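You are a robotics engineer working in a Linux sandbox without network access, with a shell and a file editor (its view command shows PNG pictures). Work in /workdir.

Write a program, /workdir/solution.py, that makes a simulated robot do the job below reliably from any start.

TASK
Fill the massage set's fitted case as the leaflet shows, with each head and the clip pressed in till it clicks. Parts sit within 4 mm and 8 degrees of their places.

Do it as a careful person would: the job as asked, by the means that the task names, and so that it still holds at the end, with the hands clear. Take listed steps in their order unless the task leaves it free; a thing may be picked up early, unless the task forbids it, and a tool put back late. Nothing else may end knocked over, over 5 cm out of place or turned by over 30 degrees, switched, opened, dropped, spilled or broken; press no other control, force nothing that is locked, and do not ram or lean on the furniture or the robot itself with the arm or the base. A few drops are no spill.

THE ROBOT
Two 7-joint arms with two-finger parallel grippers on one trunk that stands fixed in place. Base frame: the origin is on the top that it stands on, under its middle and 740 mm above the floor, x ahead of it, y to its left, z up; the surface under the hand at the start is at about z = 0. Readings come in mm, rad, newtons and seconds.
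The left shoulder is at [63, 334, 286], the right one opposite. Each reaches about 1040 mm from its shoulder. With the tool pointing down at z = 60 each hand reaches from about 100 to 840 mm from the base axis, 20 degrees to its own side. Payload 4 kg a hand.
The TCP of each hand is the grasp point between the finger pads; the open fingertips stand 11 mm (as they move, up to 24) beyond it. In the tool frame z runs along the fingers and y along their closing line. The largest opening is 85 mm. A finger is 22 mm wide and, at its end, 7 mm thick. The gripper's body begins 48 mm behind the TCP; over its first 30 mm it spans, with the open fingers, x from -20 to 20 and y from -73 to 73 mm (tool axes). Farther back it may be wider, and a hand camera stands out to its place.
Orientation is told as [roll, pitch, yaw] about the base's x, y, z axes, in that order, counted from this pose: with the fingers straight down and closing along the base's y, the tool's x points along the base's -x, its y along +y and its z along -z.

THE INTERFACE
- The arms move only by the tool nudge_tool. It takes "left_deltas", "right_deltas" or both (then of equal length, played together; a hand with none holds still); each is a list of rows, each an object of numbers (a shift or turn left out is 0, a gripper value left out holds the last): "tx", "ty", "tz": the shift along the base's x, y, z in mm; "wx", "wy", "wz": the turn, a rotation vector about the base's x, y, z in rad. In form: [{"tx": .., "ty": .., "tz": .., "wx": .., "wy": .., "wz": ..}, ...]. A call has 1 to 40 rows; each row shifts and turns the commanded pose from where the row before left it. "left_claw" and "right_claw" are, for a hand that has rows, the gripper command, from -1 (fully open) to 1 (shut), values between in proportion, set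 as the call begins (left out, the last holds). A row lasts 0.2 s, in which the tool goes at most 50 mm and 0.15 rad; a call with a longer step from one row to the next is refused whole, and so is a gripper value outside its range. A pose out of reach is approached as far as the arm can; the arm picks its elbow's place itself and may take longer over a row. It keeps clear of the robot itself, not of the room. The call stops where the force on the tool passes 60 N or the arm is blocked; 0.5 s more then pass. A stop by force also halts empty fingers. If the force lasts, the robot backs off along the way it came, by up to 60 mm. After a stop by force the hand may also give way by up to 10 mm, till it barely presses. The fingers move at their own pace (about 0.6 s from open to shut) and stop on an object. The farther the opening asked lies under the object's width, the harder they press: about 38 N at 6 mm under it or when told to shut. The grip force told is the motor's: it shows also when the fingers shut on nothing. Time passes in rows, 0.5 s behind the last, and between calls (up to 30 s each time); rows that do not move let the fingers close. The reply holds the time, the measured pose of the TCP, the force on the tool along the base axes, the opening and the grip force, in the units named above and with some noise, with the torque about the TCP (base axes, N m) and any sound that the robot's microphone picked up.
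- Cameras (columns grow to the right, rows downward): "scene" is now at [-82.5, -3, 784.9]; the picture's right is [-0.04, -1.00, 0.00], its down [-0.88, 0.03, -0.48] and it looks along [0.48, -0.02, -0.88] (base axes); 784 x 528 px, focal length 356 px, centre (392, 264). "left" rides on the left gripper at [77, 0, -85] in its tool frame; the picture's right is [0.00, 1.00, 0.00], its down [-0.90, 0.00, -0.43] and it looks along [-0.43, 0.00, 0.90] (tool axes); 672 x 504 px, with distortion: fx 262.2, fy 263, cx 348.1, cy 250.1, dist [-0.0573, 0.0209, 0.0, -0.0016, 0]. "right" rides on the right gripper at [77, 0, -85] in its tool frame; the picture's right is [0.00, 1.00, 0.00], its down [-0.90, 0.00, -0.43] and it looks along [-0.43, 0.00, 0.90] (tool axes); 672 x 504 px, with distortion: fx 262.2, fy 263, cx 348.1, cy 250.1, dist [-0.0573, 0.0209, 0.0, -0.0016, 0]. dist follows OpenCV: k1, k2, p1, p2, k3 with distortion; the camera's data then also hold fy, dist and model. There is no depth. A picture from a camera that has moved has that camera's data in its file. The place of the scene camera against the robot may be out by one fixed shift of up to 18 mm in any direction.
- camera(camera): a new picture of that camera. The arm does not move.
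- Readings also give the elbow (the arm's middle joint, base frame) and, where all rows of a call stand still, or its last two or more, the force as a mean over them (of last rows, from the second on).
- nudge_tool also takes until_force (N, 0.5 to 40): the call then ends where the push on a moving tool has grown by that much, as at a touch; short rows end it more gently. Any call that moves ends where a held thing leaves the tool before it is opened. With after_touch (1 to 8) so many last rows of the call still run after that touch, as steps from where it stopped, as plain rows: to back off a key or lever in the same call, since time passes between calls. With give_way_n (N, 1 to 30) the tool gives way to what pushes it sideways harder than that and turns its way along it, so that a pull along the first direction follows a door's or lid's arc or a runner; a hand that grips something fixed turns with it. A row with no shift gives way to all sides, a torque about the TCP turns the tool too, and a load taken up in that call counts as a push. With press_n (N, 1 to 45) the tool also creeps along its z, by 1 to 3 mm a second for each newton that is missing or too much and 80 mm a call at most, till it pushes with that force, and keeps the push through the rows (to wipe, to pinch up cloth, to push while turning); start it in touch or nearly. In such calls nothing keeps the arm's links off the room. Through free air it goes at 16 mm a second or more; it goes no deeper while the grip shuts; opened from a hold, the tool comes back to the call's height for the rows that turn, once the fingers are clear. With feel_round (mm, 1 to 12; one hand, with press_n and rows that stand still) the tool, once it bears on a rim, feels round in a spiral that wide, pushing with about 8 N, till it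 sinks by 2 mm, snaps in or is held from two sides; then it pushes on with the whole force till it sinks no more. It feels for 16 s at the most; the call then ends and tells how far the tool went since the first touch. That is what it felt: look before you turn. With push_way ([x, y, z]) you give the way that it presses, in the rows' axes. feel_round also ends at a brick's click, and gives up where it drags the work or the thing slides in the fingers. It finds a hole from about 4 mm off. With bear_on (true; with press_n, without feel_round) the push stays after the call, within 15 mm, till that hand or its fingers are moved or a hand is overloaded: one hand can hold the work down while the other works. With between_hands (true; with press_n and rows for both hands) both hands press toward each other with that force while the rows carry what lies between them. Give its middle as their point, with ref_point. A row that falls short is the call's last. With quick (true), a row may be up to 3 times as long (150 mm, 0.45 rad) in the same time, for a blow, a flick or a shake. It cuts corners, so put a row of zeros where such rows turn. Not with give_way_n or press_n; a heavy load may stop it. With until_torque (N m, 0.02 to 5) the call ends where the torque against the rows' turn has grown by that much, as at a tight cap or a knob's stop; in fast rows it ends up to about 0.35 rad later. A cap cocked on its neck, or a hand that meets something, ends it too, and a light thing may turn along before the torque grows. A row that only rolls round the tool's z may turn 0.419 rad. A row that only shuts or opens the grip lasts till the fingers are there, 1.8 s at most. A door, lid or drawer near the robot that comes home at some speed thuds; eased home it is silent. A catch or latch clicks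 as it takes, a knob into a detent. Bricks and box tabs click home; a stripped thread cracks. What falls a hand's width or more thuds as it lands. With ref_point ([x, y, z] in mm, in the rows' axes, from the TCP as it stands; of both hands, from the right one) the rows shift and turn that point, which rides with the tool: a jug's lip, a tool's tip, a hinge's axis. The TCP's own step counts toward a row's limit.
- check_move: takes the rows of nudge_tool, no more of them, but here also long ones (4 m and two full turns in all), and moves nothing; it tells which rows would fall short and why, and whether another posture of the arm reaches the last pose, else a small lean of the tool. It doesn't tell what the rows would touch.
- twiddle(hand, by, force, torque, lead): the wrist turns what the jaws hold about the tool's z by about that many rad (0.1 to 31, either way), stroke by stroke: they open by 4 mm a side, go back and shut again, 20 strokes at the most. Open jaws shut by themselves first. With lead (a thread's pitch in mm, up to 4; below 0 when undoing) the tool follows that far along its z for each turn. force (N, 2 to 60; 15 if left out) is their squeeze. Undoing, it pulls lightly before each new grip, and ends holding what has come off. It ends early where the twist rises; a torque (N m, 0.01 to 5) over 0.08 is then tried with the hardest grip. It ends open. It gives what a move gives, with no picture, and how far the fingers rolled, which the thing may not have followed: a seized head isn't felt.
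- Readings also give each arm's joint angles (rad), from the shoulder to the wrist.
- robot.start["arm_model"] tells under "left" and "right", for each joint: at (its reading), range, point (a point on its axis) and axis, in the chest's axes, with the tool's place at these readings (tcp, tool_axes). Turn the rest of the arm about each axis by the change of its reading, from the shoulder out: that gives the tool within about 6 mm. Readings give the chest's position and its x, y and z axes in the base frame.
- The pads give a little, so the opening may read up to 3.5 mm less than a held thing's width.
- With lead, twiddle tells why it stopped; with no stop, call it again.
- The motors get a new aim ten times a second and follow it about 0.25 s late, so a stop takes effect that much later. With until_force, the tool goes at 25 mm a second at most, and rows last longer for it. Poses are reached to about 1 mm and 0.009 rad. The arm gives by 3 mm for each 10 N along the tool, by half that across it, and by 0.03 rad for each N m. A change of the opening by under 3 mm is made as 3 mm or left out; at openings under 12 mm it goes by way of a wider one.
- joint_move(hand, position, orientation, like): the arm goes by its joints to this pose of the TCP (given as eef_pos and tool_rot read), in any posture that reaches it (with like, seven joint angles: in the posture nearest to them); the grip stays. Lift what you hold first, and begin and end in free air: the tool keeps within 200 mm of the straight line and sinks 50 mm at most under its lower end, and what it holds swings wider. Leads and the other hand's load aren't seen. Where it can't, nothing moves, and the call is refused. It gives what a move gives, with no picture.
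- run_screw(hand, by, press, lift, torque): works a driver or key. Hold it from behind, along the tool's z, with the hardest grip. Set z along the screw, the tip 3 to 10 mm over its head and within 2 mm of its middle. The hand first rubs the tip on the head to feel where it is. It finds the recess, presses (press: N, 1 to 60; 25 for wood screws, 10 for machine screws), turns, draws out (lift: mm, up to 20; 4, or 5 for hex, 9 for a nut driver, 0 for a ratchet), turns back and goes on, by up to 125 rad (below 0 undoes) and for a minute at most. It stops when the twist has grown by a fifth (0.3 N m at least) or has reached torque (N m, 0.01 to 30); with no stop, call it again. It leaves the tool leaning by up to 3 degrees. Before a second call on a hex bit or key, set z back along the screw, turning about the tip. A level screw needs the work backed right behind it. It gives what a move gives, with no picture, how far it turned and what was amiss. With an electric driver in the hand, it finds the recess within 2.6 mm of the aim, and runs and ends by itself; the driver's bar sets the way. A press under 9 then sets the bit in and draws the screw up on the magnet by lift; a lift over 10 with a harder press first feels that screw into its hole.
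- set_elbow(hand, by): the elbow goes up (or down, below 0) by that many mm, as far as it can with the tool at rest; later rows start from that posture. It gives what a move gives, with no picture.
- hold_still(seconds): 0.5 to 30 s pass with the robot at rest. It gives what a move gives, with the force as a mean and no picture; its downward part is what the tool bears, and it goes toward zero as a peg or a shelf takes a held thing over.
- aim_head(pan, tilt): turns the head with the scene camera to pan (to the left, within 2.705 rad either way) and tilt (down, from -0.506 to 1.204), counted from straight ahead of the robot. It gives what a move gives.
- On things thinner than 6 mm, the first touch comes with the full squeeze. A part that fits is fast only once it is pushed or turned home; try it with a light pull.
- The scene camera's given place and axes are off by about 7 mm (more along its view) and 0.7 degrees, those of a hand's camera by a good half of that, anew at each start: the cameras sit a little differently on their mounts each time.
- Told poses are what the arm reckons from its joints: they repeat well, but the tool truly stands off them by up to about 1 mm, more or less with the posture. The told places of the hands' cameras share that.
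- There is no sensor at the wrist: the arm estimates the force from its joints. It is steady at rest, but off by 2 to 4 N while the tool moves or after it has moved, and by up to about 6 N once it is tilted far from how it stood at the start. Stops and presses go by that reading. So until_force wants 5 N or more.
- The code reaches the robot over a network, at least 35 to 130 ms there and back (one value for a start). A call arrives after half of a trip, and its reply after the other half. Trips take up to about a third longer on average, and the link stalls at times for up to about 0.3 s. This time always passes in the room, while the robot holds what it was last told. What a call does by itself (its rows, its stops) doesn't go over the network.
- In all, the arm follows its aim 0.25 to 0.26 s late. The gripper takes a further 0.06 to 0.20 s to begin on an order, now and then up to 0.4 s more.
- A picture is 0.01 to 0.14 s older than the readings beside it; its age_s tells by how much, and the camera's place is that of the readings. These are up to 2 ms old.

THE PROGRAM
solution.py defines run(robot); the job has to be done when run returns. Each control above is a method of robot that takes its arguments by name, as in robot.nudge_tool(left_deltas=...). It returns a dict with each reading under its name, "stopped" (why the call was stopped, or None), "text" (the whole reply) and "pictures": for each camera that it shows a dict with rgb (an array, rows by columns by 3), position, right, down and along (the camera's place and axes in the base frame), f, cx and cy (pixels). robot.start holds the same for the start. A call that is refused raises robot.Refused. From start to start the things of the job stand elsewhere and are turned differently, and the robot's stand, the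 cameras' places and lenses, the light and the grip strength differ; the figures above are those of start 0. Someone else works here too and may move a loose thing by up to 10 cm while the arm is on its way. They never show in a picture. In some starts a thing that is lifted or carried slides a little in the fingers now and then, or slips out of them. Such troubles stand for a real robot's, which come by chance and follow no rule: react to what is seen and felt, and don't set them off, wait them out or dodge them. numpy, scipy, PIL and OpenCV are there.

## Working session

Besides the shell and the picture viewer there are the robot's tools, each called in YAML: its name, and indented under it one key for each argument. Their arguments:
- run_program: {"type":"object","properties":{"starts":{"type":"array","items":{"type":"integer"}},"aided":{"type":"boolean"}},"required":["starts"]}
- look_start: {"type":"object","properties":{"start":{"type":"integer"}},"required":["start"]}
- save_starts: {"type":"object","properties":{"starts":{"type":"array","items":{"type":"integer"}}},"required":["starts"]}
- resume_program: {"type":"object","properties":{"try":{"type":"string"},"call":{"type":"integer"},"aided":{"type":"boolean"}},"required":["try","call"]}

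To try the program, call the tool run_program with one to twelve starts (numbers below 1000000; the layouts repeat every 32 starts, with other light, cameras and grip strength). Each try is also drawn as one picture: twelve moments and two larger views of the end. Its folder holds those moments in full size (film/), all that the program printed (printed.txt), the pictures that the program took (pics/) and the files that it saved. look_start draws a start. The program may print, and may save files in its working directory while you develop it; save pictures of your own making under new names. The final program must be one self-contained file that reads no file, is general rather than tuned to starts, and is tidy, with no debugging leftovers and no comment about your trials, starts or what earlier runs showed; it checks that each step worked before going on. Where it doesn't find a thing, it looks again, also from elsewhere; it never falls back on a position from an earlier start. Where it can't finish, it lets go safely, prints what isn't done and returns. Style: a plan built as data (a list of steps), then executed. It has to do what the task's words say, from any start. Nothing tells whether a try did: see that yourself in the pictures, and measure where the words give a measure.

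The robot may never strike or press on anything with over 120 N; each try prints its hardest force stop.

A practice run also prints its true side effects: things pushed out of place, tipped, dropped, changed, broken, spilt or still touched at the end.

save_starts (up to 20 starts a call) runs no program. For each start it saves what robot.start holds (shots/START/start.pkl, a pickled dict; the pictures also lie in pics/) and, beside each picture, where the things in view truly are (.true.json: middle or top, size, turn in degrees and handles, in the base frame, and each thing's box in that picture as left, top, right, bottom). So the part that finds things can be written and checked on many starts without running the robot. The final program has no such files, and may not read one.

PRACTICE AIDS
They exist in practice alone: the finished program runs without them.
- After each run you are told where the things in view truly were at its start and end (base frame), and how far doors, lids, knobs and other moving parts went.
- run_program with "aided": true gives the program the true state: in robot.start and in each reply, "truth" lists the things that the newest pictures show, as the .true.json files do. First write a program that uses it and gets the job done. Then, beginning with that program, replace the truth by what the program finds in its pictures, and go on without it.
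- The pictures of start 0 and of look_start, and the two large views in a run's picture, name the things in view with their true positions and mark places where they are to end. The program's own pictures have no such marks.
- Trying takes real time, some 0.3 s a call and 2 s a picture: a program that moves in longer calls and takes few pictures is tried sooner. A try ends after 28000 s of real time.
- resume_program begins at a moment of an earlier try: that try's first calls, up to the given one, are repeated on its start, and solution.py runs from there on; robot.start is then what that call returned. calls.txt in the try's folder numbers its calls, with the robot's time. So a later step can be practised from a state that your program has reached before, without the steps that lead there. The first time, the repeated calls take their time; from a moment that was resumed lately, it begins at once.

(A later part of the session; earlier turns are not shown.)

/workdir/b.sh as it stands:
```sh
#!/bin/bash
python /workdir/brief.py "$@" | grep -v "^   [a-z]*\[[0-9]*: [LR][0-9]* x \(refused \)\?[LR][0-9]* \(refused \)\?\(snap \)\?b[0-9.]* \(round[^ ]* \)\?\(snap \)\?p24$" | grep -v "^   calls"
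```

run_program:
  starts: [38,33,34,36,40,41]
  aided: true

```text
start 38: the program ran to its end; ended at 847 s after 457 calls; force stops 0; side effects: none; picture: runs/022_start38/film.png
truly, at the start (base frame, mm): fitted case middle [350.0, 237.0, 15.0], turned -87.0 degrees; display massage gun middle [189.0, 611.0, 24.0], turned 127.0 degrees; battery pack middle [517.0, 533.0, 18.0], turned -92.0 degrees; charger middle [475.0, -146.0, 32.0], turned -139.0 degrees; oil bottle middle [316.0, -244.0, 38.0], turned -123.0 degrees; ball head middle [139.0, -102.0, 16.0], turned -175.0 degrees; flat head middle [369.0, -117.0, 15.0], turned 162.0 degrees; bullet head middle [260.0, -129.0, 12.0], turned 140.0 degrees; fork head middle [436.0, -27.0, 10.0], turned 144.0 degrees; cushion head middle [547.0, -223.0, 18.0], turned 111.0 degrees; wedge head middle [300.0, -32.0, 11.0], turned 41.0 degrees; dome head middle [241.0, -219.0, 14.0], turned -24.0 degrees; holding clip middle [100.0, 223.0, 10.0], turned -89.0 degrees; leaflet middle [586.0, 220.0, 133.0], turned -90.0 degrees; bulb cage middle [315.0, -325.0, 38.0], turned -90.0 degrees; bulb cage middle [315.0, -415.0, 38.0], turned -90.0 degrees
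truly, at the end (base frame, mm): fitted case middle [350.0, 237.0, 15.0], turned -87.0 degrees; display massage gun middle [319.0, 314.0, 36.0], turned -87.0 degrees; battery pack middle [302.0, 193.0, 30.0], turned -87.0 degrees; charger middle [277.0, 110.0, 44.0], turned -87.0 degrees; oil bottle middle [351.0, 113.0, 50.0], turned -39.0 degrees; ball head middle [425.0, 393.0, 45.0], turned -132.0 degrees; flat head middle [427.0, 343.0, 38.0], turned -93.0 degrees; bullet head middle [429.0, 292.0, 46.0], turned -179.0 degrees; fork head middle [432.0, 241.0, 45.0], turned 93.0 degrees; cushion head middle [434.0, 190.0, 41.0], turned -179.0 degrees; wedge head middle [436.0, 139.0, 45.0], turned 92.0 degrees; dome head middle [439.0, 88.0, 38.0], turned -175.0 degrees; holding clip middle [300.0, 347.0, 39.0], turned 92.0 degrees; leaflet middle [586.0, 220.0, 133.0], turned -90.0 degrees
The case is filled.
calls 457 clock 847.1 real 555 cpu 105

start 33: the program ran to its end; ended at 897 s after 474 calls; force stops 0; side effects: none; picture: runs/022_start33/film.png
truly, at the start (base frame, mm): fitted case middle [370.0, 70.0, 15.0], turned -90.0 degrees; display massage gun middle [566.0, 426.0, 24.0], turned 125.0 degrees; battery pack middle [347.0, 408.0, 18.0], turned 177.0 degrees; charger middle [195.0, -405.0, 32.0], turned -170.0 degrees; oil bottle middle [587.0, -310.0, 38.0], turned -146.0 degrees; ball head middle [427.0, -271.0, 16.0], turned -74.0 degrees; flat head middle [286.0, -222.0, 15.0], turned -42.0 degrees; bullet head middle [463.0, -180.0, 12.0], turned -36.0 degrees; fork head middle [323.0, -397.0, 10.0], turned -124.0 degrees; cushion head middle [500.0, -352.0, 18.0], turned -54.0 degrees; wedge head middle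 [98.0, -146.0, 11.0], turned 48.0 degrees; dome head middle [156.0, -4.0, 14.0], turned -116.0 degrees; holding clip middle [115.0, 160.0, 10.0], turned -109.0 degrees; leaflet middle [649.0, 18.0, 133.0], turned -90.0 degrees; bulb cage middle [365.0, -475.0, 38.0], turned -90.0 degrees; bulb cage middle [365.0, -565.0, 38.0], turned -90.0 degrees
truly, at the end (base frame, mm): fitted case middle [370.0, 71.0, 15.0], turned -90.0 degrees; display massage gun middle [342.0, 152.0, 36.0], turned -91.0 degrees; battery pack middle [319.0, 31.0, 30.0], turned 90.0 degrees; charger middle [293.0, -54.0, 44.0], turned -90.0 degrees; oil bottle middle [365.0, -55.0, 50.0], turned -135.0 degrees; ball head middle [452.0, 224.0, 45.0], turned 135.0 degrees; flat head middle [452.0, 173.0, 38.0], turned -145.0 degrees; bullet head middle [452.0, 122.0, 46.0], turned -179.0 degrees; fork head middle [452.0, 71.0, 45.0], turned 90.0 degrees; cushion head middle [452.0, 20.0, 41.0], turned -180.0 degrees; wedge head middle [451.0, -31.0, 45.0], turned 90.0 degrees; dome head middle [452.0, -82.0, 38.0], turned 179.0 degrees; holding clip middle [325.0, 183.0, 39.0], turned 90.0 degrees; leaflet middle [649.0, 18.0, 133.0], turned -90.0 degrees; bulb cage middle [365.0, -475.0, 38.0], turned -90.0 degrees
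The case is filled.
calls 474 clock 896.9 real 563 cpu 106

start 34: the program ran to its end; ended at 685 s after 353 calls; force stops 0; side effects: none; picture: runs/022_start34/film.png
truly, at the start (base frame, mm): fitted case middle [346.0, 140.0, 15.0], turned -90.0 degrees; display massage gun middle [236.0, 477.0, 24.0], turned 166.0 degrees; battery pack middle [394.0, 445.0, 18.0], turned 85.0 degrees; charger middle [348.0, -231.0, 32.0], turned 161.0 degrees; oil bottle middle [170.0, -349.0, 38.0], turned -13.0 degrees; ball head middle [403.0, -348.0, 16.0], turned -118.0 degrees; flat head middle [123.0, -76.0, 15.0], turned -53.0 degrees; bullet head middle [548.0, -201.0, 12.0], turned -7.0 degrees; fork head middle [453.0, -199.0, 10.0], turned -147.0 degrees; cushion head middle [52.0, -125.0, 18.0], turned 98.0 degrees; wedge head middle [186.0, -203.0, 11.0], turned 122.0 degrees; dome head middle [156.0, 8.0, 14.0], turned -110.0 degrees; holding clip middle [32.0, 187.0, 10.0], turned 161.0 degrees; leaflet middle [581.0, 78.0, 133.0], turned -92.0 degrees; bulb cage middle [315.0, -425.0, 38.0], turned -90.0 degrees; pink shade middle [215.0, -425.0, 9.0], turned -90.0 degrees
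truly, at the end (base frame, mm): fitted case middle [346.0, 140.0, 15.0], turned -90.0 degrees; display massage gun middle [319.0, 221.0, 36.0], turned -90.0 degrees; battery pack middle [394.0, 445.0, 18.0], turned 85.0 degrees; charger middle [348.0, -231.0, 32.0], turned 161.0 degrees; oil bottle middle [170.0, -349.0, 38.0], turned -13.0 degrees; ball head middle [428.0, 293.0, 45.0], turned 137.0 degrees; flat head middle [428.0, 243.0, 38.0], turned 170.0 degrees; bullet head middle [428.0, 191.0, 46.0], turned 179.0 degrees; fork head middle [428.0, 140.0, 45.0], turned 90.0 degrees; cushion head middle [428.0, 89.0, 41.0], turned 180.0 degrees; wedge head middle [370.0, 0.0, 39.0], turned 0.0 degrees; dome head middle [156.0, 8.0, 14.0], turned -110.0 degrees; holding clip middle [301.0, 252.0, 39.0], turned 90.0 degrees; leaflet middle [581.0, 78.0, 133.0], turned -92.0 degrees; bulb cage middle [315.0, -425.0, 38.0], turned -90.0 degrees
Stopping: there is no way on for the wedge.
Not in the case: wedge, dome, battery, charger, bottle.
FINAL BAD ['wedge', 'dome', 'battery', 'charger', 'bottle'] gun 1.0/0/0 clip 0.1/0/0 ball 0.0/0/0 flat 1.0/1/0 bullet 0.0/1/0 fork 0.0/0/0 cushion 0.0
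calls 353 clock 685.0 real 496 cpu 103

start 36: the program ran to its end; ended at 896 s after 475 calls; force stops 0; side effects: none; picture: runs/022_start36/film.png
truly, at the start (base frame, mm): fitted case middle [389.0, 209.0, 15.0], turned -90.0 degrees; display massage gun middle [153.0, 612.0, 24.0], turned 133.0 degrees; battery pack middle [470.0, 505.0, 18.0], turned 19.0 degrees; charger middle [427.0, -120.0, 32.0], turned 3.0 degrees; oil bottle middle [672.0, -167.0, 38.0], turned -164.0 degrees; ball head middle [276.0, -139.0, 16.0], turned 101.0 degrees; flat head middle [585.0, -81.0, 15.0], turned -155.0 degrees; bullet head middle [352.0, -66.0, 12.0], turned -2.0 degrees; fork head middle [207.0, 48.0, 10.0], turned -30.0 degrees; cushion head middle [519.0, -248.0, 18.0], turned 152.0 degrees; wedge head middle [133.0, -44.0, 11.0], turned -135.0 degrees; dome head middle [267.0, -57.0, 14.0], turned 103.0 degrees; holding clip middle [164.0, 264.0, 10.0], turned -76.0 degrees; leaflet middle [633.0, 222.0, 133.0], turned -88.0 degrees; bulb cage middle [365.0, -375.0, 38.0], turned -90.0 degrees; pink shade middle [265.0, -375.0, 9.0], turned -90.0 degrees
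truly, at the end (base frame, mm): fitted case middle [389.0, 209.0, 15.0], turned -90.0 degrees; display massage gun middle [361.0, 287.0, 36.0], turned -89.0 degrees; battery pack middle [341.0, 167.0, 30.0], turned -90.0 degrees; charger middle [311.0, 85.0, 44.0], turned 88.0 degrees; oil bottle middle [383.0, 84.0, 50.0], turned -159.0 degrees; ball head middle [471.0, 362.0, 45.0], turned -90.0 degrees; flat head middle [471.0, 310.0, 38.0], turned 173.0 degrees; bullet head middle [471.0, 259.0, 46.0], turned -171.0 degrees; fork head middle [471.0, 209.0, 45.0], turned 90.0 degrees; cushion head middle [471.0, 158.0, 41.0], turned 180.0 degrees; wedge head middle [471.0, 107.0, 45.0], turned 90.0 degrees; dome head middle [471.0, 56.0, 38.0], turned -168.0 degrees; holding clip middle [344.0, 321.0, 39.0], turned 90.0 degrees; leaflet middle [633.0, 222.0, 133.0], turned -88.0 degrees
The case is filled.
calls 475 clock 895.4 real 579 cpu 115

start 40: the program ran to its end; ended at 724 s after 343 calls; force stops 0; side effects: none; picture: runs/022_start40/film.png
truly, at the start (base frame, mm): fitted case middle [324.0, 207.0, 15.0], turned -91.0 degrees; display massage gun middle [72.0, 481.0, 24.0], turned 177.0 degrees; battery pack middle [426.0, 593.0, 18.0], turned 26.0 degrees; charger middle [115.0, -4.0, 32.0], turned 108.0 degrees; oil bottle middle [234.0, -140.0, 38.0], turned 117.0 degrees; ball head middle [69.0, -227.0, 16.0], turned 84.0 degrees; flat head middle [351.0, -149.0, 15.0], turned 15.0 degrees; bullet head middle [423.0, -150.0, 12.0], turned 63.0 degrees; fork head middle [596.0, 36.0, 10.0], turned -62.0 degrees; cushion head middle [514.0, -150.0, 18.0], turned -135.0 degrees; wedge head middle [356.0, -236.0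, 11.0], turned -93.0 degrees; dome head middle [503.0, 26.0, 14.0], turned -77.0 degrees; holding clip middle [73.0, 205.0, 10.0], turned 27.0 degrees; leaflet middle [574.0, 304.0, 133.0], turned -85.0 degrees; bulb cage middle [315.0, -325.0, 38.0], turned -90.0 degrees; bulb cage middle [315.0, -415.0, 38.0], turned -90.0 degrees
truly, at the end (base frame, mm): fitted case middle [324.0, 207.0, 15.0], turned -91.0 degrees; display massage gun middle [297.0, 288.0, 36.0], turned -91.0 degrees; battery pack middle [426.0, 593.0, 18.0], turned 26.0 degrees; charger middle [115.0, -4.0, 32.0], turned 108.0 degrees; oil bottle middle [234.0, -140.0, 38.0], turned 117.0 degrees; ball head middle [409.0, 358.0, 45.0], turned -91.0 degrees; flat head middle [408.0, 306.0, 38.0], turned 172.0 degrees; bullet head middle [407.0, 255.0, 46.0], turned 180.0 degrees; fork head middle [596.0, 36.0, 10.0], turned -62.0 degrees; cushion head middle [514.0, -150.0, 18.0], turned -135.0 degrees; wedge head middle [356.0, -236.0, 11.0], turned -93.0 degrees; dome head middle [503.0, 26.0, 14.0], turned -77.0 degrees; holding clip middle [281.0, 319.0, 39.0], turned 89.0 degrees; leaflet middle [574.0, 304.0, 133.0], turned -85.0 degrees; bulb cage middle [315.0, -325.0, 38.0], turned -90.0 degrees; pink shade middle [215.0, -325.0, 9.0], turned -90.0 degrees
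Stopping: there is no way on for the fork.
Not in the case: fork, cushion, wedge, dome, battery, charger, bottle.
FINAL BAD ['fork', 'cushion', 'wedge', 'dome', 'battery', 'charger', 'bottle'] gun 0.4/0/0 clip 0.9/0/0 ball 0.6/1/0 flat 1.6/1/0 bullet 1.6/3/0 fork 
calls 343 clock 717.4 real 533 cpu 137

start 41: the program ran to its end; ended at 966 s after 523 calls; force stops 0; side effects: none; picture: runs/022_start41/film.png
truly, at the start (base frame, mm): fitted case middle [397.0, 163.0, 15.0], turned -94.0 degrees; display massage gun middle [311.0, 569.0, 24.0], turned -87.0 degrees; battery pack middle [466.0, 479.0, 18.0], turned 160.0 degrees; charger middle [454.0, -155.0, 32.0], turned 175.0 degrees; oil bottle middle [299.0, -325.0, 38.0], turned -173.0 degrees; ball head middle [203.0, -110.0, 16.0], turned 97.0 degrees; flat head middle [406.0, -307.0, 15.0], turned -33.0 degrees; bullet head middle [398.0, -235.0, 12.0], turned 43.0 degrees; fork head middle [193.0, 103.0, 10.0], turned -70.0 degrees; cushion head middle [666.0, -178.0, 18.0], turned 17.0 degrees; wedge head middle [61.0, -240.0, 11.0], turned -71.0 degrees; dome head middle [357.0, -128.0, 14.0], turned 112.0 degrees; holding clip middle [312.0, 420.0, 10.0], turned -176.0 degrees; leaflet middle [649.0, 144.0, 133.0], turned -90.0 degrees; bulb cage middle [365.0, -425.0, 38.0], turned -90.0 degrees; pink shade middle [265.0, -425.0, 9.0], turned -90.0 degrees
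truly, at the end (base frame, mm): fitted case middle [397.0, 163.0, 15.0], turned -94.0 degrees; display massage gun middle [375.0, 246.0, 36.0], turned -94.0 degrees; battery pack middle [344.0, 126.0, 30.0], turned 86.0 degrees; charger middle [312.0, 42.0, 44.0], turned -94.0 degrees; oil bottle middle [383.0, 38.0, 50.0], turned -118.0 degrees; ball head middle [489.0, 311.0, 45.0], turned 130.0 degrees; flat head middle [485.0, 260.0, 38.0], turned 178.0 degrees; bullet head middle [482.0, 209.0, 46.0], turned 167.0 degrees; fork head middle [478.0, 158.0, 45.0], turned 86.0 degrees; cushion head middle [475.0, 107.0, 41.0], turned -16.0 degrees; wedge head middle [472.0, 56.0, 45.0], turned 86.0 degrees; dome head middle [469.0, 5.0, 38.0], turned 165.0 degrees; holding clip middle [359.0, 278.0, 39.0], turned 87.0 degrees; leaflet middle [649.0, 144.0, 133.0], turned -90.0 degrees
The case is filled.
calls 523 clock 966.0 real 609 cpu 128
```

```bash
cd /workdir && ./b.sh 022
```

```text
022_start33 stock []
   charger[413: L15 <there is no free way for the left arm> R30 R30 b25.8 round[1.5,-4.6,-12.1] Rt h0.0
   FINAL OK worst 2.3 unseen 0
022_start34 stock []
   wedge[301: L0 <the left hand was stopped: stopped in row 3 (left hand): the held thing left the> <the wedge slipped out of the fingers> FIND[313 found [-1.1 -0.8  1.1] tilt90 z0.0 L0 x refused slip? [ 10.1  0.3  5.6  4.5 -78.4  3.7] err [-0.2 0.5 -0.2] tilt 124/124 <there is no way on for the wedge.> L45 touch <wedge, dome, battery, charger, bottle.>
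   FINAL BAD ['wedge', 'dome', 'battery', 'charger', 'bottle'] gun 1.0/0/0 clip 0.1/0/0 ball 0.0/0/0 flat 1.0/1/0 bullet 0.0/1/0 fork 0.0/0/0 cushion 0.0/0/0 wedge 69.6/90/90 dome 273.8/81/0 battery 359.5/0/5 charger 259.0/0/71 bottle 402.3/0/0
022_start36 stock []
   clip[76: R0 <the clip is not where it was> FIND[84 found [-1.  -0.1  0.5] tilt90 z0.0 R1 x L1 b29.1 round[-0.1,0.3,-15.2] snap p24
   FINAL OK worst 2.7 unseen 0
022_start38 stock []
   FINAL OK worst 2.5 unseen 0
022_start40 stock []
   gun[37: L30 L30 touch R0 R0 b12.9 Lt h-0.8 Lt h-0.7 Rt h-0.7
   clip[98: R0 R0 touch L0 x R1 thud <the right arm did not get through: stopped (right hand): the held thing left the> <the clip slipped out of the fingers> FIND[141 found [0.2 0.1 1.6] tilt93 z28.0 L15 x R1 b15.0 snap p24
   ball[197: R30 <the ball is not where it was> FIND[206 found [-0.4 -0.5  0.7] tilt78 z-9.0 R30 x L2 b27.0 round[-5.4,1.7,-10.2] snap p24
   fork[329: <the fork can't be taken from where it seems to lie> FIND[329 found [ 1.5 -0.5  0.1] tilt94 z-3.0 <there is no way on for the fork.> <fork, cushion, wedge, dome, battery, charger, bottle.>
   FINAL BAD ['fork', 'cushion', 'wedge', 'dome', 'battery', 'charger', 'bottle'] gun 0.4/0/0 clip 0.9/0/0 ball 0.6/1/0 flat 1.6/1/0 bullet 1.6/3/0 fork 257.1/94/29 cushion 324.3/90/0 wedge 344.7/90/2 dome 105.8/81/0 battery 452.5/0/63 charger 156.1/0/19 bottle 237.3/0/0
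022_start41 stock []
   clip[76: L0 <the clip is not where it was> FIND[85 found [-1.2  0.1  0.1] tilt90 z0.0 L3 x R1 b14.9 snap p24
   cushion[272: R15 x thud <the right arm did not get through: stopped (right hand): the held thing left the> <the cushion slipped out of the fingers> FIND[282 found [0.7 0.9 1.2] tilt90 z-4.0 R0 x refused L1 b18.1 snap p24
   bottle[465: L0 L0 thud <the left arm did not get through: stopped (left hand): the held thing left the t> <the bottle slipped out of the fingers> FIND[477 found [ 0.6 -0.2  2.3] tilt0 z0.0 L0 L0 b15.3 round[-2.5,0.5,0.1] Rt h0.4 <The case is filled.>
   FINAL OK worst 2.3 unseen 0
```

```bash
cd /workdir && ls && wc -l src/*.py && cat src/1_geometry.py src/2_models.py
```

```text
__pycache__
b.sh
ba.py
base.py
base2.py
brief.py
build.sh
cal1.py
dev.py
drops.py
ed.py
exp1.py
exp2.py
exp3.py
exp4.py
exp5.py
exp6.py
exp7.py
exp_ref.py
fake.py
geo.py
kin0.py
lib.py
mont.py
ov.py
pics
replay.py
runs
shots
solution.py
src
start0
t_again.py
t_arm.py
t_cand.py
t_dark.py
t_dbg.py
t_find.py
t_find2.py
t_find3.py
t_leaf.py
t_look.py
t_models.py
t_plan.py
t_stat.py
t_stock.py
t_survey.py
tmp
truth.py
  159 src/1_geometry.py
  190 src/2_models.py
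  267 src/3_vision.py
  146 src/4_arm.py
  246 src/5_finding.py
  308 src/6_cell.py
  211 src/7_ways.py
  402 src/8_job.py
 1929 total
"""Fills the massage set's fitted case in the leaflet's order.

Parts and case are found by fitting 3D models to the camera pictures. The gun, battery, charger
and bottle are laid in from above. The heads and the clip lie on their sides: one hand lifts them
and passes them to the other, which holds them upright and presses them in till they click.
Lengths are in mm; poses are 4 x 4 matrices in the base frame unless named otherwise.
"""
import copy
import heapq
from contextlib import contextmanager, suppress
from dataclasses import dataclass, field
from functools import lru_cache, partial
from itertools import product

import cv2
import numpy as np
from scipy.linalg import block_diag
from scipy.spatial.transform import Rotation

# The leaflet's steps; the heads of one step, and the last two parts, may come in any order.
PLAN = [
    ("lay", "gun"),
    ("press", "clip"),
    ("press", "ball"), ("press", "flat"), ("press", "bullet"), ("press", "fork"),
    ("press", "cushion"), ("press", "wedge"), ("press", "dome"),
    ("lay", "battery"),
    ("lay", "charger"), ("lay", "bottle"),
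]


class Trouble(Exception):
    """A move did not go as planned; the step goes on from the new state."""


class DeadEnd(Exception):
    """A step can't be finished."""


# ---------------------------------------------------------------------------- geometry

def pose(position=(0, 0, 0), axes=np.eye(3)):
    T = np.eye(4)
    T[:3, :3], T[:3, 3] = axes, position
    return T


def shift(x=0.0, y=0.0, z=0.0):
    return pose((x, y, z))


def turn(axis, degrees):
    return pose(axes=Rotation.from_euler(axis, degrees, degrees=True).as_matrix())


def twist(vector):
    """The pose that shifts by vector[:3] and turns by the rotation vector vector[3:]."""
    return pose(vector[:3], Rotation.from_rotvec(vector[3:]).as_matrix())


def untwist(T):
    return np.r_[T[:3, 3], Rotation.from_matrix(T[:3, :3]).as_rotvec()]


def inverse(T):
    return pose(-T[:3, :3].T @ T[:3, 3], T[:3, :3].T)


def carry(T, points):
    return np.asarray(points, float) @ T[:3, :3].T + T[:3, 3]


def unit(v):
    return v / np.maximum(np.linalg.norm(v, axis=-1, keepdims=True), 1e-9)


def squared_up(axes):
    u, _, v = np.linalg.svd(np.asarray(axes, float))
    return u @ v


def apart(A, B):
    """Distance (mm) and angle (degrees) between two poses."""
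    d = untwist(inverse(A) @ B)
    return np.linalg.norm(d[:3]), np.degrees(np.linalg.norm(d[3:]))


def within(A, B, distance, angle):
    return np.less(apart(A, B), (distance, angle)).all()


def angle_between(a, b):
    return np.degrees(np.arccos(np.clip(unit(a) @ unit(b), -1, 1)))


def yaw_of(T):
    return np.degrees(np.arctan2(T[1, 0], T[0, 0]))


def levelled(T):
    """The pose set down flat on the table."""
    return shift(T[0, 3], T[1, 3]) @ turn("z", yaw_of(T))


@dataclass
class Box:
    """A box about the origin of its frame, grown by a radius."""
    frame: np.ndarray
    half: np.ndarray
    radius: float = 0.0

    def moved(self, T):
        return Box(T @ self.frame, self.half, self.radius)

    def distance(self, points):
        beyond = np.abs((points - self.frame[:3, 3]) @ self.frame[:3, :3]) - self.half
        x, y, z = np.moveaxis(beyond, -1, 0)
        outside = np.sqrt(np.maximum(x, 0) ** 2 + np.maximum(y, 0) ** 2 + np.maximum(z, 0) ** 2)
        return outside + np.minimum(np.maximum(np.maximum(x, y), z), 0) - self.radius

    def hides(self, eye, points, grow):
        """Which of the points lie behind the box, seen from the eye."""
        start = (eye - self.frame[:3, 3]) @ self.frame[:3, :3]
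        way = (points - eye) @ self.frame[:3, :3] + 1e-9
        half = self.half + self.radius + grow
        a, b = ((-half - start) / way).T, ((half - start) / way).T
        enter, leave = np.maximum.reduce(np.minimum(a, b)), np.minimum.reduce(np.maximum(a, b))
        return (enter < leave) & (enter > 0) & (enter < 1 - 2 * grow / np.linalg.norm(way, axis=-1))

    def skin(self, pitch):
        """Points spread over the surface."""
        half = self.half + self.radius
        ticks = [np.linspace(-h, h, int(np.ceil(2 * h / pitch)) + 1) for h in half]
        grid = np.stack(np.meshgrid(*ticks), -1).reshape(-1, 3)
        return carry(self.frame, grid[(np.abs(grid) > half - 1e-6).any(1)])


def box(x, y, z, radius=0.0):
    low, high = np.sort(np.array([x, y, z], float)).T
    return Box(pose((low + high) / 2), (high - low) / 2, radius)


def capsule(a, b, radius):
    a, b = np.asarray(a, float), np.asarray(b, float)
    axes = Rotation.align_vectors([b - a], [[0, 0, 1]])[0].as_matrix()
    return Box(pose((a + b) / 2, axes), np.array([0, 0, np.linalg.norm(b - a) / 2]), radius)


def clearance(points, radii, boxes):
    """The least distance from the balls (..., n, 3) to any of the boxes, per set of balls."""
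    least = np.full(points.shape[:-2], 40.0)
    flat, reach = points.reshape(-1, 3), np.max(radii) + 40
    low, high = flat.min(0) - reach, flat.max(0) + reach
    for b in boxes:
        extent = np.abs(b.frame[:3, :3]) @ b.half + b.radius
        if (b.frame[:3, 3] + extent > low).all() and (b.frame[:3, 3] - extent < high).all():
            least = np.minimum(least, (b.distance(points) - radii).min(-1))
    return least


# ---------------------------------------------------------------------------- the things

FOAM_TOP, FLOOR = 30.0, 12.0  # the heights of the foam and of its pockets' floors
# A piece's colour is a hue in degrees, DARK or WHITE. A METAL piece shows only by its outline,
# and a PLAIN one is not looked for.
DARK, WHITE, METAL, PLAIN = "dark", "white", "metal", "plain"
UPRIGHT, ON_ITS_SIDE, ON_EDGE, UPSIDE_DOWN = np.eye(4), turn("y", 90), turn("x", 90), turn("y", 180)


def lathe(*profile):
    """The convex solid got by turning the (radius, z) pairs about z."""
    a = np.linspace(0, 2 * np.pi, 32, endpoint=False)
    return np.vstack([np.c_[r * np.cos(a), r * np.sin(a), np.full(len(a), z)] for r, z in profile])


def block(x, y, z, rounding=0.0):
    corners = np.array(list(product(x, y, z)), float)
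    if not rounding:
        return corners
    outward = np.sign(corners - corners.mean(0))
    ways = unit(np.array([w for w in product((0, 1, 2), repeat=3) if any(w)], float))
    return (corners[:, None] + rounding * outward[:, None] * (ways - 1)).reshape(-1, 3)


def painted(colour, *solids):
    return [(solid, colour) for solid in solids]


@dataclass
class Grip:
    """A way to hold a part, in its frame: the pads close along `across` on the point `at`."""
    at: tuple
    across: tuple
    width: float
    depth: float  # how far the fingertips reach past that point
    rolls: bool = False  # round there, so that the fingers may come from any side
    cost: float = 0  # for a grip that is only second best


@dataclass
class Part:
    """A part in its own frame: z points up as it sits in the case, from its lowest point."""
    pieces: list  # convex solids with their colours, the most telling one first
    place: np.ndarray  # in the case's frame
    turns: int  # how many turns about z look the same; 0 if it is round
    top_grips: list  # from above when it is upright
    side_grips: list = field(default_factory=list)  # when it lies on its side
    rests: list = field(default_factory=lambda: [UPRIGHT])  # how it can lie, the usual way first
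    tops: list = field(default_factory=list)  # where a fingertip feels whether it is right down

    def __post_init__(self):
        self.cloud = np.vstack([solid for solid, _ in self.pieces])
        self.middle = (self.cloud.min(0) + self.cloud.max(0)) / 2
        self.size = np.linalg.norm(self.cloud - self.middle, axis=1).max()
        self.boxes = [box(*zip(solid.min(0), solid.max(0))) for solid, _ in self.pieces]
        self.skin = np.vstack([b.skin(14) for b in self.boxes])
        self.colours = list(dict.fromkeys(c for _, c in self.pieces if c not in (METAL, PLAIN)))

    def resting(self, xy, yaw, rest, level=0.0):
        """Its pose with the middle over xy, lying on a surface at that level."""
        T = turn("z", yaw) @ rest @ pose(-self.middle)
        return shift(xy[0], xy[1], level - carry(T, self.cloud)[:, 2].min()) @ T

    def alike(self, T):
        """The poses that look the same as T."""
        n = self.turns or 8
        return [T @ turn("z", 360 * k / n) for k in range(n)]


def head(hole, colour, tilt, width, solids, breadth=None):
    """A head that is round, or else `width` thick and `breadth` wide; it lies tilted by `tilt`."""
    stem = lathe((8.6, 0), (10, 1.4), (10, 31))
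    length = max(solid[:, 2].max() for solid in solids)
    return Part(painted(colour, stem, *solids), shift(-153 + 51 * hole, 82, FLOOR) @ turn("z", 90),
                turns=2 if breadth else 0,
                top_grips=[Grip((0, 0, 44), (1, 0, 0), width, 14)],
                side_grips=[Grip((0, 0, 10), (0, 1, 0), 20, 11, rolls=True),
                            Grip((0, 0, 10), (1, 0, 0), 20, 11, rolls=True),
                            Grip((0, 0, 43), (0, 1, 0), breadth or width, 9, rolls=not breadth, cost=5),
                            Grip((0, 0, length / 2), (0, 0, 1), length, 9, cost=6)],
                rests=[turn("y", 90 - tilt), UPRIGHT, ON_EDGE if breadth else UPSIDE_DOWN])


def along(axis, solid, x=0, y=0, z=0):
    """A turned solid laid along x or y."""
    return carry(shift(x, y, z) @ (turn("y", 90) if axis == "x" else turn("x", -90)), solid)


PRONG = lathe((6, 38), (6, 59), (2.8, 66))
PARTS = {
    "gun": Part(
        painted(DARK, along("x", lathe((19, -77.5), (24, -73), (24, 29)), y=48, z=24),
                along("x", lathe((24, 37), (24, 50), (16, 62)), y=48, z=24),
                along("y", lathe((19, -60), (19, 40)), x=-32.5, z=24),
                along("y", lathe((24, -72), (24, -60)), x=-32.5, z=24))
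        + painted(94, along("x", lathe((24, 29), (24, 37)), y=48, z=24))
        + painted(METAL, along("x", lathe((12, 62), (12, 77.5)), y=48, z=24)),
        shift(-80.7, -28, FLOOR), 1,  # 1 mm back, as only its rear end is tapered
        top_grips=[Grip((-32.5, 7, 24), (1, 0, 0), 38, 5, rolls=True),
                   Grip((3, 48, 24), (0, 1, 0), 48, 5, rolls=True)],
        tops=[(-60, 48, 48), (45, 48, 48), (-32.5, -66, 48)]),
    "clip": Part(
        painted(178, block((-10, 10), (-41, 41), (45, 54)), block((-10, 10), (-41, -33), (0, 54)),
                block((-10, 10), (33, 41), (0, 54))),
        shift(-112.1, -45, FLOOR) @ turn("z", 90), 2,
        top_grips=[Grip((0, 0, 50), (1, 0, 0), 20, 3)],
        side_grips=[Grip((0, -37, 16), (0, 1, 0), 8, 7), Grip((0, 37, 16), (0, 1, 0), 8, 7),
                    Grip((0, 0, 49.5), (0, 0, 1), 9, 7, cost=1),
                    Grip((0, -37, 16), (1, 0, 0), 20, 7, cost=1), Grip((0, 37, 16), (1, 0, 0), 20, 7, cost=1)],
        rests=[ON_ITS_SIDE, UPRIGHT, UPSIDE_DOWN, ON_EDGE]),
    "ball": head(0, DARK, 12, 38, [lathe(*[(19 * np.sin(a), 47 - 19 * np.cos(a))
                                           for a in np.linspace(0.1, 3.1, 18)])]),
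    "flat": head(1, 218, 12, 36, [lathe((11, 30), (18, 37), (18, 50), (16, 52))]),
    "bullet": head(2, 23, 0, 24, [lathe((12, 30), (12, 46), (10.7, 53), (8, 60), (2, 68))]),
    "fork": head(3, 103, -2.5, 18, [block((-9, 9), (-18, 18), (30, 44), 4), PRONG + (0, 12, 0),
                                    PRONG - (0, 12, 0)], breadth=36),
    "cushion": head(4, 2, 0, 35, [lathe((11, 30), (17.5, 35), (17.5, 42)), lathe((15, 42), (15, 46)),
                                  lathe((17.5, 46), (17.5, 53), (8, 58))]),
    "wedge": head(5, 46, 0, 22, [np.vstack([block((-11, 11), (-11, 11), (30, 30)),
                                            block((-11, 11), (-17, 17), (36, 47)),
                                            block((-2, 2), (-17, 17), (66, 66))])], breadth=34),
    "dome": head(6, 270, 9, 30, [lathe((11, 30), (15, 34), (15, 44), (7, 51))]),
    "battery": Part(
        painted(DARK, block((-17.5, 17.5), (-46, 46), (0, 35), 4)), shift(41, -49, FLOOR), 2,
        top_grips=[Grip((0, y, 27), (1, 0, 0), 35, 8, cost=abs(y) / 6) for y in (0, -20, 20)],
        tops=[(0, -33, 35), (0, 33, 35)]),
    "charger": Part(
        painted(WHITE, block((-22.5, 22.5), (-14.5, 14.5), (0, 45), 3))
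        + painted(METAL, *[lathe((2, 45), (2, 64)) + (x, 0, 0) for x in (-9.5, 9.5)]),
        shift(125, -78, FLOOR), 2,
        top_grips=[Grip((0, 0, 35), (0, 1, 0), 29, 12), Grip((0, 0, 35), (1, 0, 0), 45, 12)],
        side_grips=[Grip((0, 0, 9), (0, 1, 0), 29, 9), Grip((0, 0, 9), (1, 0, 0), 45, 9)],
        rests=[UPRIGHT, ON_EDGE, ON_ITS_SIDE], tops=[(0, 0, 64)]),
    "bottle": Part(
        painted(25, lathe((16, 43), (16, 47), (10, 59)), lathe((16, 0), (16, 13)))
        + painted(DARK, lathe((9.7, 59), (9.7, 75))) + painted(PLAIN, lathe((16, 13), (16, 43))),
        shift(125, -5, FLOOR), 0,
        top_grips=[Grip((0, 0, 38), (1, 0, 0), 32, 14)],
        side_grips=[Grip((0, 0, 10), (0, 1, 0), 32, 10, rolls=True)],
        rests=[UPRIGHT, ON_ITS_SIDE], tops=[(0, 0, 75)]),
}


def rectangle(x, y, width, height):
    return np.array([(-1, -1), (1, -1), (1, 1), (-1, 1)]) * (width / 2, height / 2) + (x, y)


def circle(x, y, radius):
    a = np.linspace(0, 2 * np.pi, 24, endpoint=False)
    return np.c_[x + radius * np.cos(a), y + radius * np.sin(a)]


# The light foam's outline and its dark pockets, in the case's frame.
FOAM = rectangle(0, 0, 372, 222)
POCKETS = [circle(-153 + 51 * k, 82, 10.4) for k in range(7)] + [
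    np.array([(-159, -5.5), (-137.7, -5.5), (-137.7, -101.6), (-86.6, -101.6), (-86.6, -5.5),
              (-0.5, -5.5), (-0.5, 45.6), (-159, 45.6)]),
    rectangle(41, -49.1, 38.2, 95.2), rectangle(125.1, -78.1, 48.1, 32), circle(125.1, -5, 17.2),
    rectangle(-149.2, -45.1, 9.2, 21.2), rectangle(-75.1, -45.1, 9.2, 21.2)]
CASE_BOX = box((-190, 190), (-115, 115), (0, FOAM_TOP))
CASE_DARKS = [box(*zip(patch.min(0), patch.max(0)), (FOAM_TOP - 1, FOAM_TOP))
              for patch in (*POCKETS[:7], POCKETS[7][1:5], POCKETS[7][[0, 6]], *POCKETS[8:])]
CASE_DARKS += [box((s * 186, s * 190), (-115, 115), (0, FOAM_TOP)) for s in (-1, 1)]
CASE_DARKS += [box((-190, 190), (s * 111, s * 115), (0, FOAM_TOP)) for s in (-1, 1)]


def foam_edges():
    """Points on the foam's edges, and the ways from them into the foam."""
    points, ways = [], []
    for corners, side in [(FOAM, -1)] + [(pocket, 1) for pocket in POCKETS]:
        for a, b in zip(corners, np.roll(corners, -1, 0)):
            length = np.linalg.norm(b - a)
            shares = np.linspace(3 / length, 1 - 3 / length, int(length / 6) + 1) if length > 7 else [0.5]
            for share in shares:
                points.append((*(a + share * (b - a)), FOAM_TOP))
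                ways.append((side * (b[1] - a[1]) / length, side * (a[0] - b[0]) / length, 0))
    return np.array(points), np.array(ways)


FOAM_EDGES = foam_edges()

# A leaflet's face leans back from its foot, which lies along y; its stand is behind it.
LEAN = turn("y", 27)
LEAFLET_BOX = box((0, 130), (-212, 212), (0, 300)).moved(LEAN)
_RUN = np.linspace(-0.92, 0.92, 16)
LEAFLET_EDGES = (
    carry(LEAN, [(0, 210 * y, 148.5 * (1 + z)) for t in _RUN for y, z in ((t, -1), (t, 1), (-1, t), (1, t))]),
    carry(LEAN, [(0, 0, 1), (0, 0, -1), (0, 1, 0), (0, -1, 0)] * len(_RUN)))
```

```bash
cd /workdir && cat src/7_ways.py
```

```text
# ---------------------------------------------------------------------------- ways to take and to put

UP = np.array([0.0, 0, 1])
DETOUR = 12  # the cost of laying a part down on its way
LAST_DROP = 6  # how far a held part may have to fall where the fingertips come down first
MISSES_PER_HOLD = 3  # after so many the part is laid down and taken anew


@dataclass
class Stroke:
    """A straight move of an arm from a free pose to one where it takes or leaves a load."""
    arm: Arm
    load: Load
    start: np.ndarray
    end: np.ndarray
    postures: np.ndarray  # at the start and at the end
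    opening: float
    cost: float


def lowest(tool, gap):
    return carry(tool, hand_skin(round(gap)))[:, 2].min()


def hold(grip, T, way, flip=1, pitch=0, roll=0):
    """The tool's pose for a grip on a part at T, with the fingers pointing about that way."""
    across = flip * T[:3, :3] @ grip.across
    way = unit(way - (way @ across) * across)
    frame = pose(carry(T, grip.at), np.column_stack([np.cross(across, way), across, way]))
    return frame @ turn("x", roll) @ turn("y", pitch) @ shift(z=grip.depth - tip_reach(grip.width))


def holds(name, T, level):
    """The ways to hold a part that lies at T, as (awkwardness, tool, load), the plainest first."""
    part, found = PARTS[name], []
    on_end = abs(T[2, 2]) > 0.9
    grips = part.side_grips if T[2, 2] < 0.9 and part.side_grips else part.top_grips
    for P, grip in product(part.alike(T) if on_end else [T], grips):
        if abs(P[2, :3] @ grip.across) > 0.45:
            continue
        flips = (1,) if on_end and part.turns != 1 else (1, -1)
        for flip, pitch, roll in product(flips, range(-45, 46, 15), range(-30, 31, 15) if grip.rolls else [0]):
            tool = hold(grip, P, -UP, flip, pitch, roll)
            back = max(level + 2 - min(lowest(tool, grip.width), lowest(tool, grip.width + 14)), 0) / -tool[2, 2]
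            if back < grip.depth - 1.5:
                tool = tool @ shift(z=-back)
                awkwardness = grip.cost + abs(pitch) / 10 + abs(roll) / 6
                found.append((awkwardness, tool, Load(name, inverse(tool) @ P, grip.width)))
    return sorted(found, key=lambda option: option[0])


def second_holds(load):
    """The holds from above that the other hand can take on a held part, as (cost, its tool, its load).

    The other tool's pose is given in the frame of the first one.
    """
    part, found = PARTS[load.name], []
    giver = hand_boxes(round(load.width + 10))
    for P, grip in product(part.alike(load.pose), part.top_grips):
        tool = hold(grip, P, -P[:3, 2])
        room = hand_room([tool @ shift(z=-back) for back in (0, 20, 40)], grip.width + 14, giver).min()
        if room > 2 and 50 < angle_between(tool[:3, 2], UP) < 150:
            crossed = grip.cost + 2 * abs(tool[1, 1])
            found.append((max(8 - room, 0) / 2 + crossed, tool, Load(load.name, inverse(tool) @ P, grip.width)))
    return sorted(found, key=lambda option: option[0])


class Planner(Cell):
    """Works out how a part gets from where it lies into its place."""

    def stroke(self, arm, end, load, backs, solids, spares=(20, 13, 8)):
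        """A clear stroke to the pose `end`, from the first of the offsets `backs` that allows one."""
        spares = [spare for spare in spares if load.width + spare <= OPEN]
        for back, spare in product(backs, spares):
            tools = [pose(share * back) @ end for share in (0, 0.12, 0.25, 0.5, 0.75, 1)]
            room = hand_room(tools, load.width + spare, solids).min()
            if room < (5 if spare > spares[-1] else 2):
                continue
            found = self.easiest(arm, end, solids + [TABLE], 8)
            if found is None:
                return None
            joints, there = arm.solve(tools[-1], found[1][None])
            if there[0] and arm.leeway(joints[0]) > 0.06 and arm.room(joints, solids)[0] > 8:
                cost = found[0] + max(12 - room, 0) / 4 + (spares[0] - spare) / 10
                cost += 4 * max(0.3 - arm.leeway(joints[0]), 0) + (back is not backs[0])
                return Stroke(arm, load, tools[-1], end, np.array([joints[0], found[1]]), load.width + spare, cost)
        return None

    def beside(self, name, level):
        """The solids that a hand has to keep clear of over a surface at that level."""
        return [*STAND, *self.walls, *self.leaflets, *self.clutter, *self.parts(but=name),
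                *([] if level else [CASE_BOX.moved(self.case)])]

    def way_down(self, arm, load, T, level):
        """The stroke that takes or leaves the load at pose T, on a surface at that level; or None."""
        end = T @ inverse(load.pose)
        short = max(level + 1 - lowest(end, load.width), 0)
        if short > (LAST_DROP if load is arm.load else 0) or end[2, 2] > -0.55:
            return None
        end, up = shift(z=short) @ end, unit(UP - end[2, 1] * end[:3, 1])
        return self.stroke(arm, end, load, [100 * up, -100 * end[:3, 2], 60 * up], self.beside(load.name, level))

    def way_in(self, arm, load):
        """The stroke that puts the load in its place; or None."""
        if len(load.misses) >= MISSES_PER_HOLD:
            return None
        strokes = []
        for T in PARTS[load.name].alike(self.place_of(load.name)):
            end = T @ inverse(load.pose)
            if (lowest(end, load.width) > FOAM_TOP - (LAST_DROP if load is arm.load else 2.5) and end[2, 2] < -0.8
                    and not any(within(end, missed, 12, 10) for missed in load.misses)):
                strokes.append(self.stroke(arm, end, load, [95 * UP], self.beside(load.name, FOAM_TOP), (12, 8)))
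        return self.cheapest(strokes)

    def onward(self, arm, load):
        """The cost of getting a held part into its place without laying it down; inf if it can't be done."""
        stroke = self.way_in(arm, load)
        if stroke:
            return stroke.cost
        for cost, _, second in second_holds(load)[:1]:
            stroke = self.way_in(self.other(arm), second)
            if stroke:
                return cost + stroke.cost
        return np.inf

    def way_to_take(self, name, T, most=np.inf):
        """The best stroke for taking the part from T, of a cost below `most`; or None.

        One that needs the part laid down again on the way counts as costly.
        """
        level = FOAM_TOP * self.over_case(carry(T, PARTS[name].middle))
        own = [b.moved(T) for b in PARTS[name].boxes]
        best = None
        for awkwardness, tool, load in holds(name, T, level):
            if awkwardness >= most:
                break
            if hand_room([tool], min(load.width + 20, OPEN), own)[0] < 1:
                continue
            for arm in self.arms.values():
                stroke = self.way_down(arm, load, tool @ load.pose, level)
                if stroke and awkwardness + stroke.cost < most and not self.has_failed(stroke):
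                    stroke.cost += awkwardness + min(self.onward(arm, load), DETOUR)
                    if stroke.cost < most:
                        best, most = stroke, stroke.cost
        return best

    def way_to_touch(self, name, spot):
        """The stroke that sets shut fingers on that spot of a part that is in its place; or None."""
        T, solids = self.place_of(name), self.beside(name, FOAM_TOP)
        ends = [hold(Grip(spot, (0, 1, 0), 0, 0), T, -UP, flip) for flip in (1, -1)]
        strokes = [self.stroke(arm, end, Load(name, inverse(end) @ T, 0), [50 * UP], solids, (0,))
                   for arm, end in product(self.arms.values(), ends)]
        return self.cheapest(strokes)

    def cheapest(self, strokes):
        strokes = [stroke for stroke in strokes if stroke and not self.has_failed(stroke)]
        return min(strokes, key=lambda stroke: stroke.cost, default=None)

    def has_failed(self, stroke):
        return any(other.arm is stroke.arm and within(other.end, stroke.end, 12, 10) for other in self.failed)

    def way_across(self, giver, load):
        """The strokes of both arms for passing the load to the other hand in the air; or None."""
        taker, solids = self.other(giver), self.solids(but=load.name)
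        best, most = None, np.inf
        for cost, tool, second in second_holds(load)[:4]:
            if not self.way_in(taker, second):
                continue
            middle = carry(load.pose, PARTS[load.name].middle)
            down, over = unit(UP + tool[:3, 2]), unit(UP - tool[:3, 2]) * taker.sign
            meeting = pose(middle, np.column_stack([np.cross(over, -down), over, -down]))
            for x, y, z, yaw in product((370, 310, 430), (0, 90, -90), (160, 220), (0, 25, -25)):
                detour = cost + abs(x - 370) / 100 + abs(y) / 150 + (z - 160) / 50 + abs(yaw) / 40
                end = shift(x, y, z) @ turn("z", yaw) @ inverse(meeting)
                if detour + 0.5 >= most or hand_room([end], load.width + 22, solids, load)[0] < 25:
                    continue
                giving = self.stroke(giver, end, load, [-55 * end[:3, 2]], solids, (22,))
                taking = giving and self.stroke(taker, end @ tool, second, [-60 * (end @ tool)[:3, 2]], solids, (14,))
                if (taking and detour + giving.cost + taking.cost < most and not self.has_failed(taking)
                        and taker.room(taking.postures, giver.boxes(giving.postures[1], load.width)).min() > 15):
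                    best, most = (giving, taking), detour + giving.cost + taking.cost
        return best

    def way_to_set_down(self, arm, load, useful=True):
        """The stroke that lays the load on a free spot; if `useful`, one from which it gets on directly."""
        part, solids = PARTS[load.name], self.beside(load.name, 0)
        spots = np.array(list(product(range(120, 620, 25), range(-560, 600, 25), [20])), float)
        room = clearance(spots[:, None], part.size - 10, solids)
        costs = np.hypot(spots[:, 0] - 300, spots[:, 1]) / 150 + (40 - room) / 8 + 100 * (room < 15)
        for _ in range(25):
            spot = spots[costs.argmin()]
            if costs.min() > 100:
                break
            costs[np.linalg.norm(spots - spot, axis=1) < 60] = np.inf
            options = []
            for rest, yaw in product(part.rests, range(0, 360, 30)):
                T = part.resting(spot, yaw, rest)
                stroke = self.way_down(arm, load, T, 0)
                if stroke and clearance(carry(T, part.skin), 0, solids) > 15 and not self.has_failed(stroke):
                    options.append((stroke, T))
            for stroke, T in sorted(options, key=lambda option: option[0].cost)[:5]:
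                if not useful or self.way_to_take(load.name, T, most=DETOUR):
                    return stroke
        return None

    def way_straight_down(self, arm):
        """The stroke that lowers the load onto whatever lies under it."""
        end = shift(z=-carry(arm.tool @ arm.load.pose, PARTS[arm.load.name].cloud)[:, 2].min()) @ arm.tool
        return Stroke(arm, arm.load, arm.tool, end, np.array([arm.joints] * 2), min(arm.load.width + 15, OPEN), 0)
```

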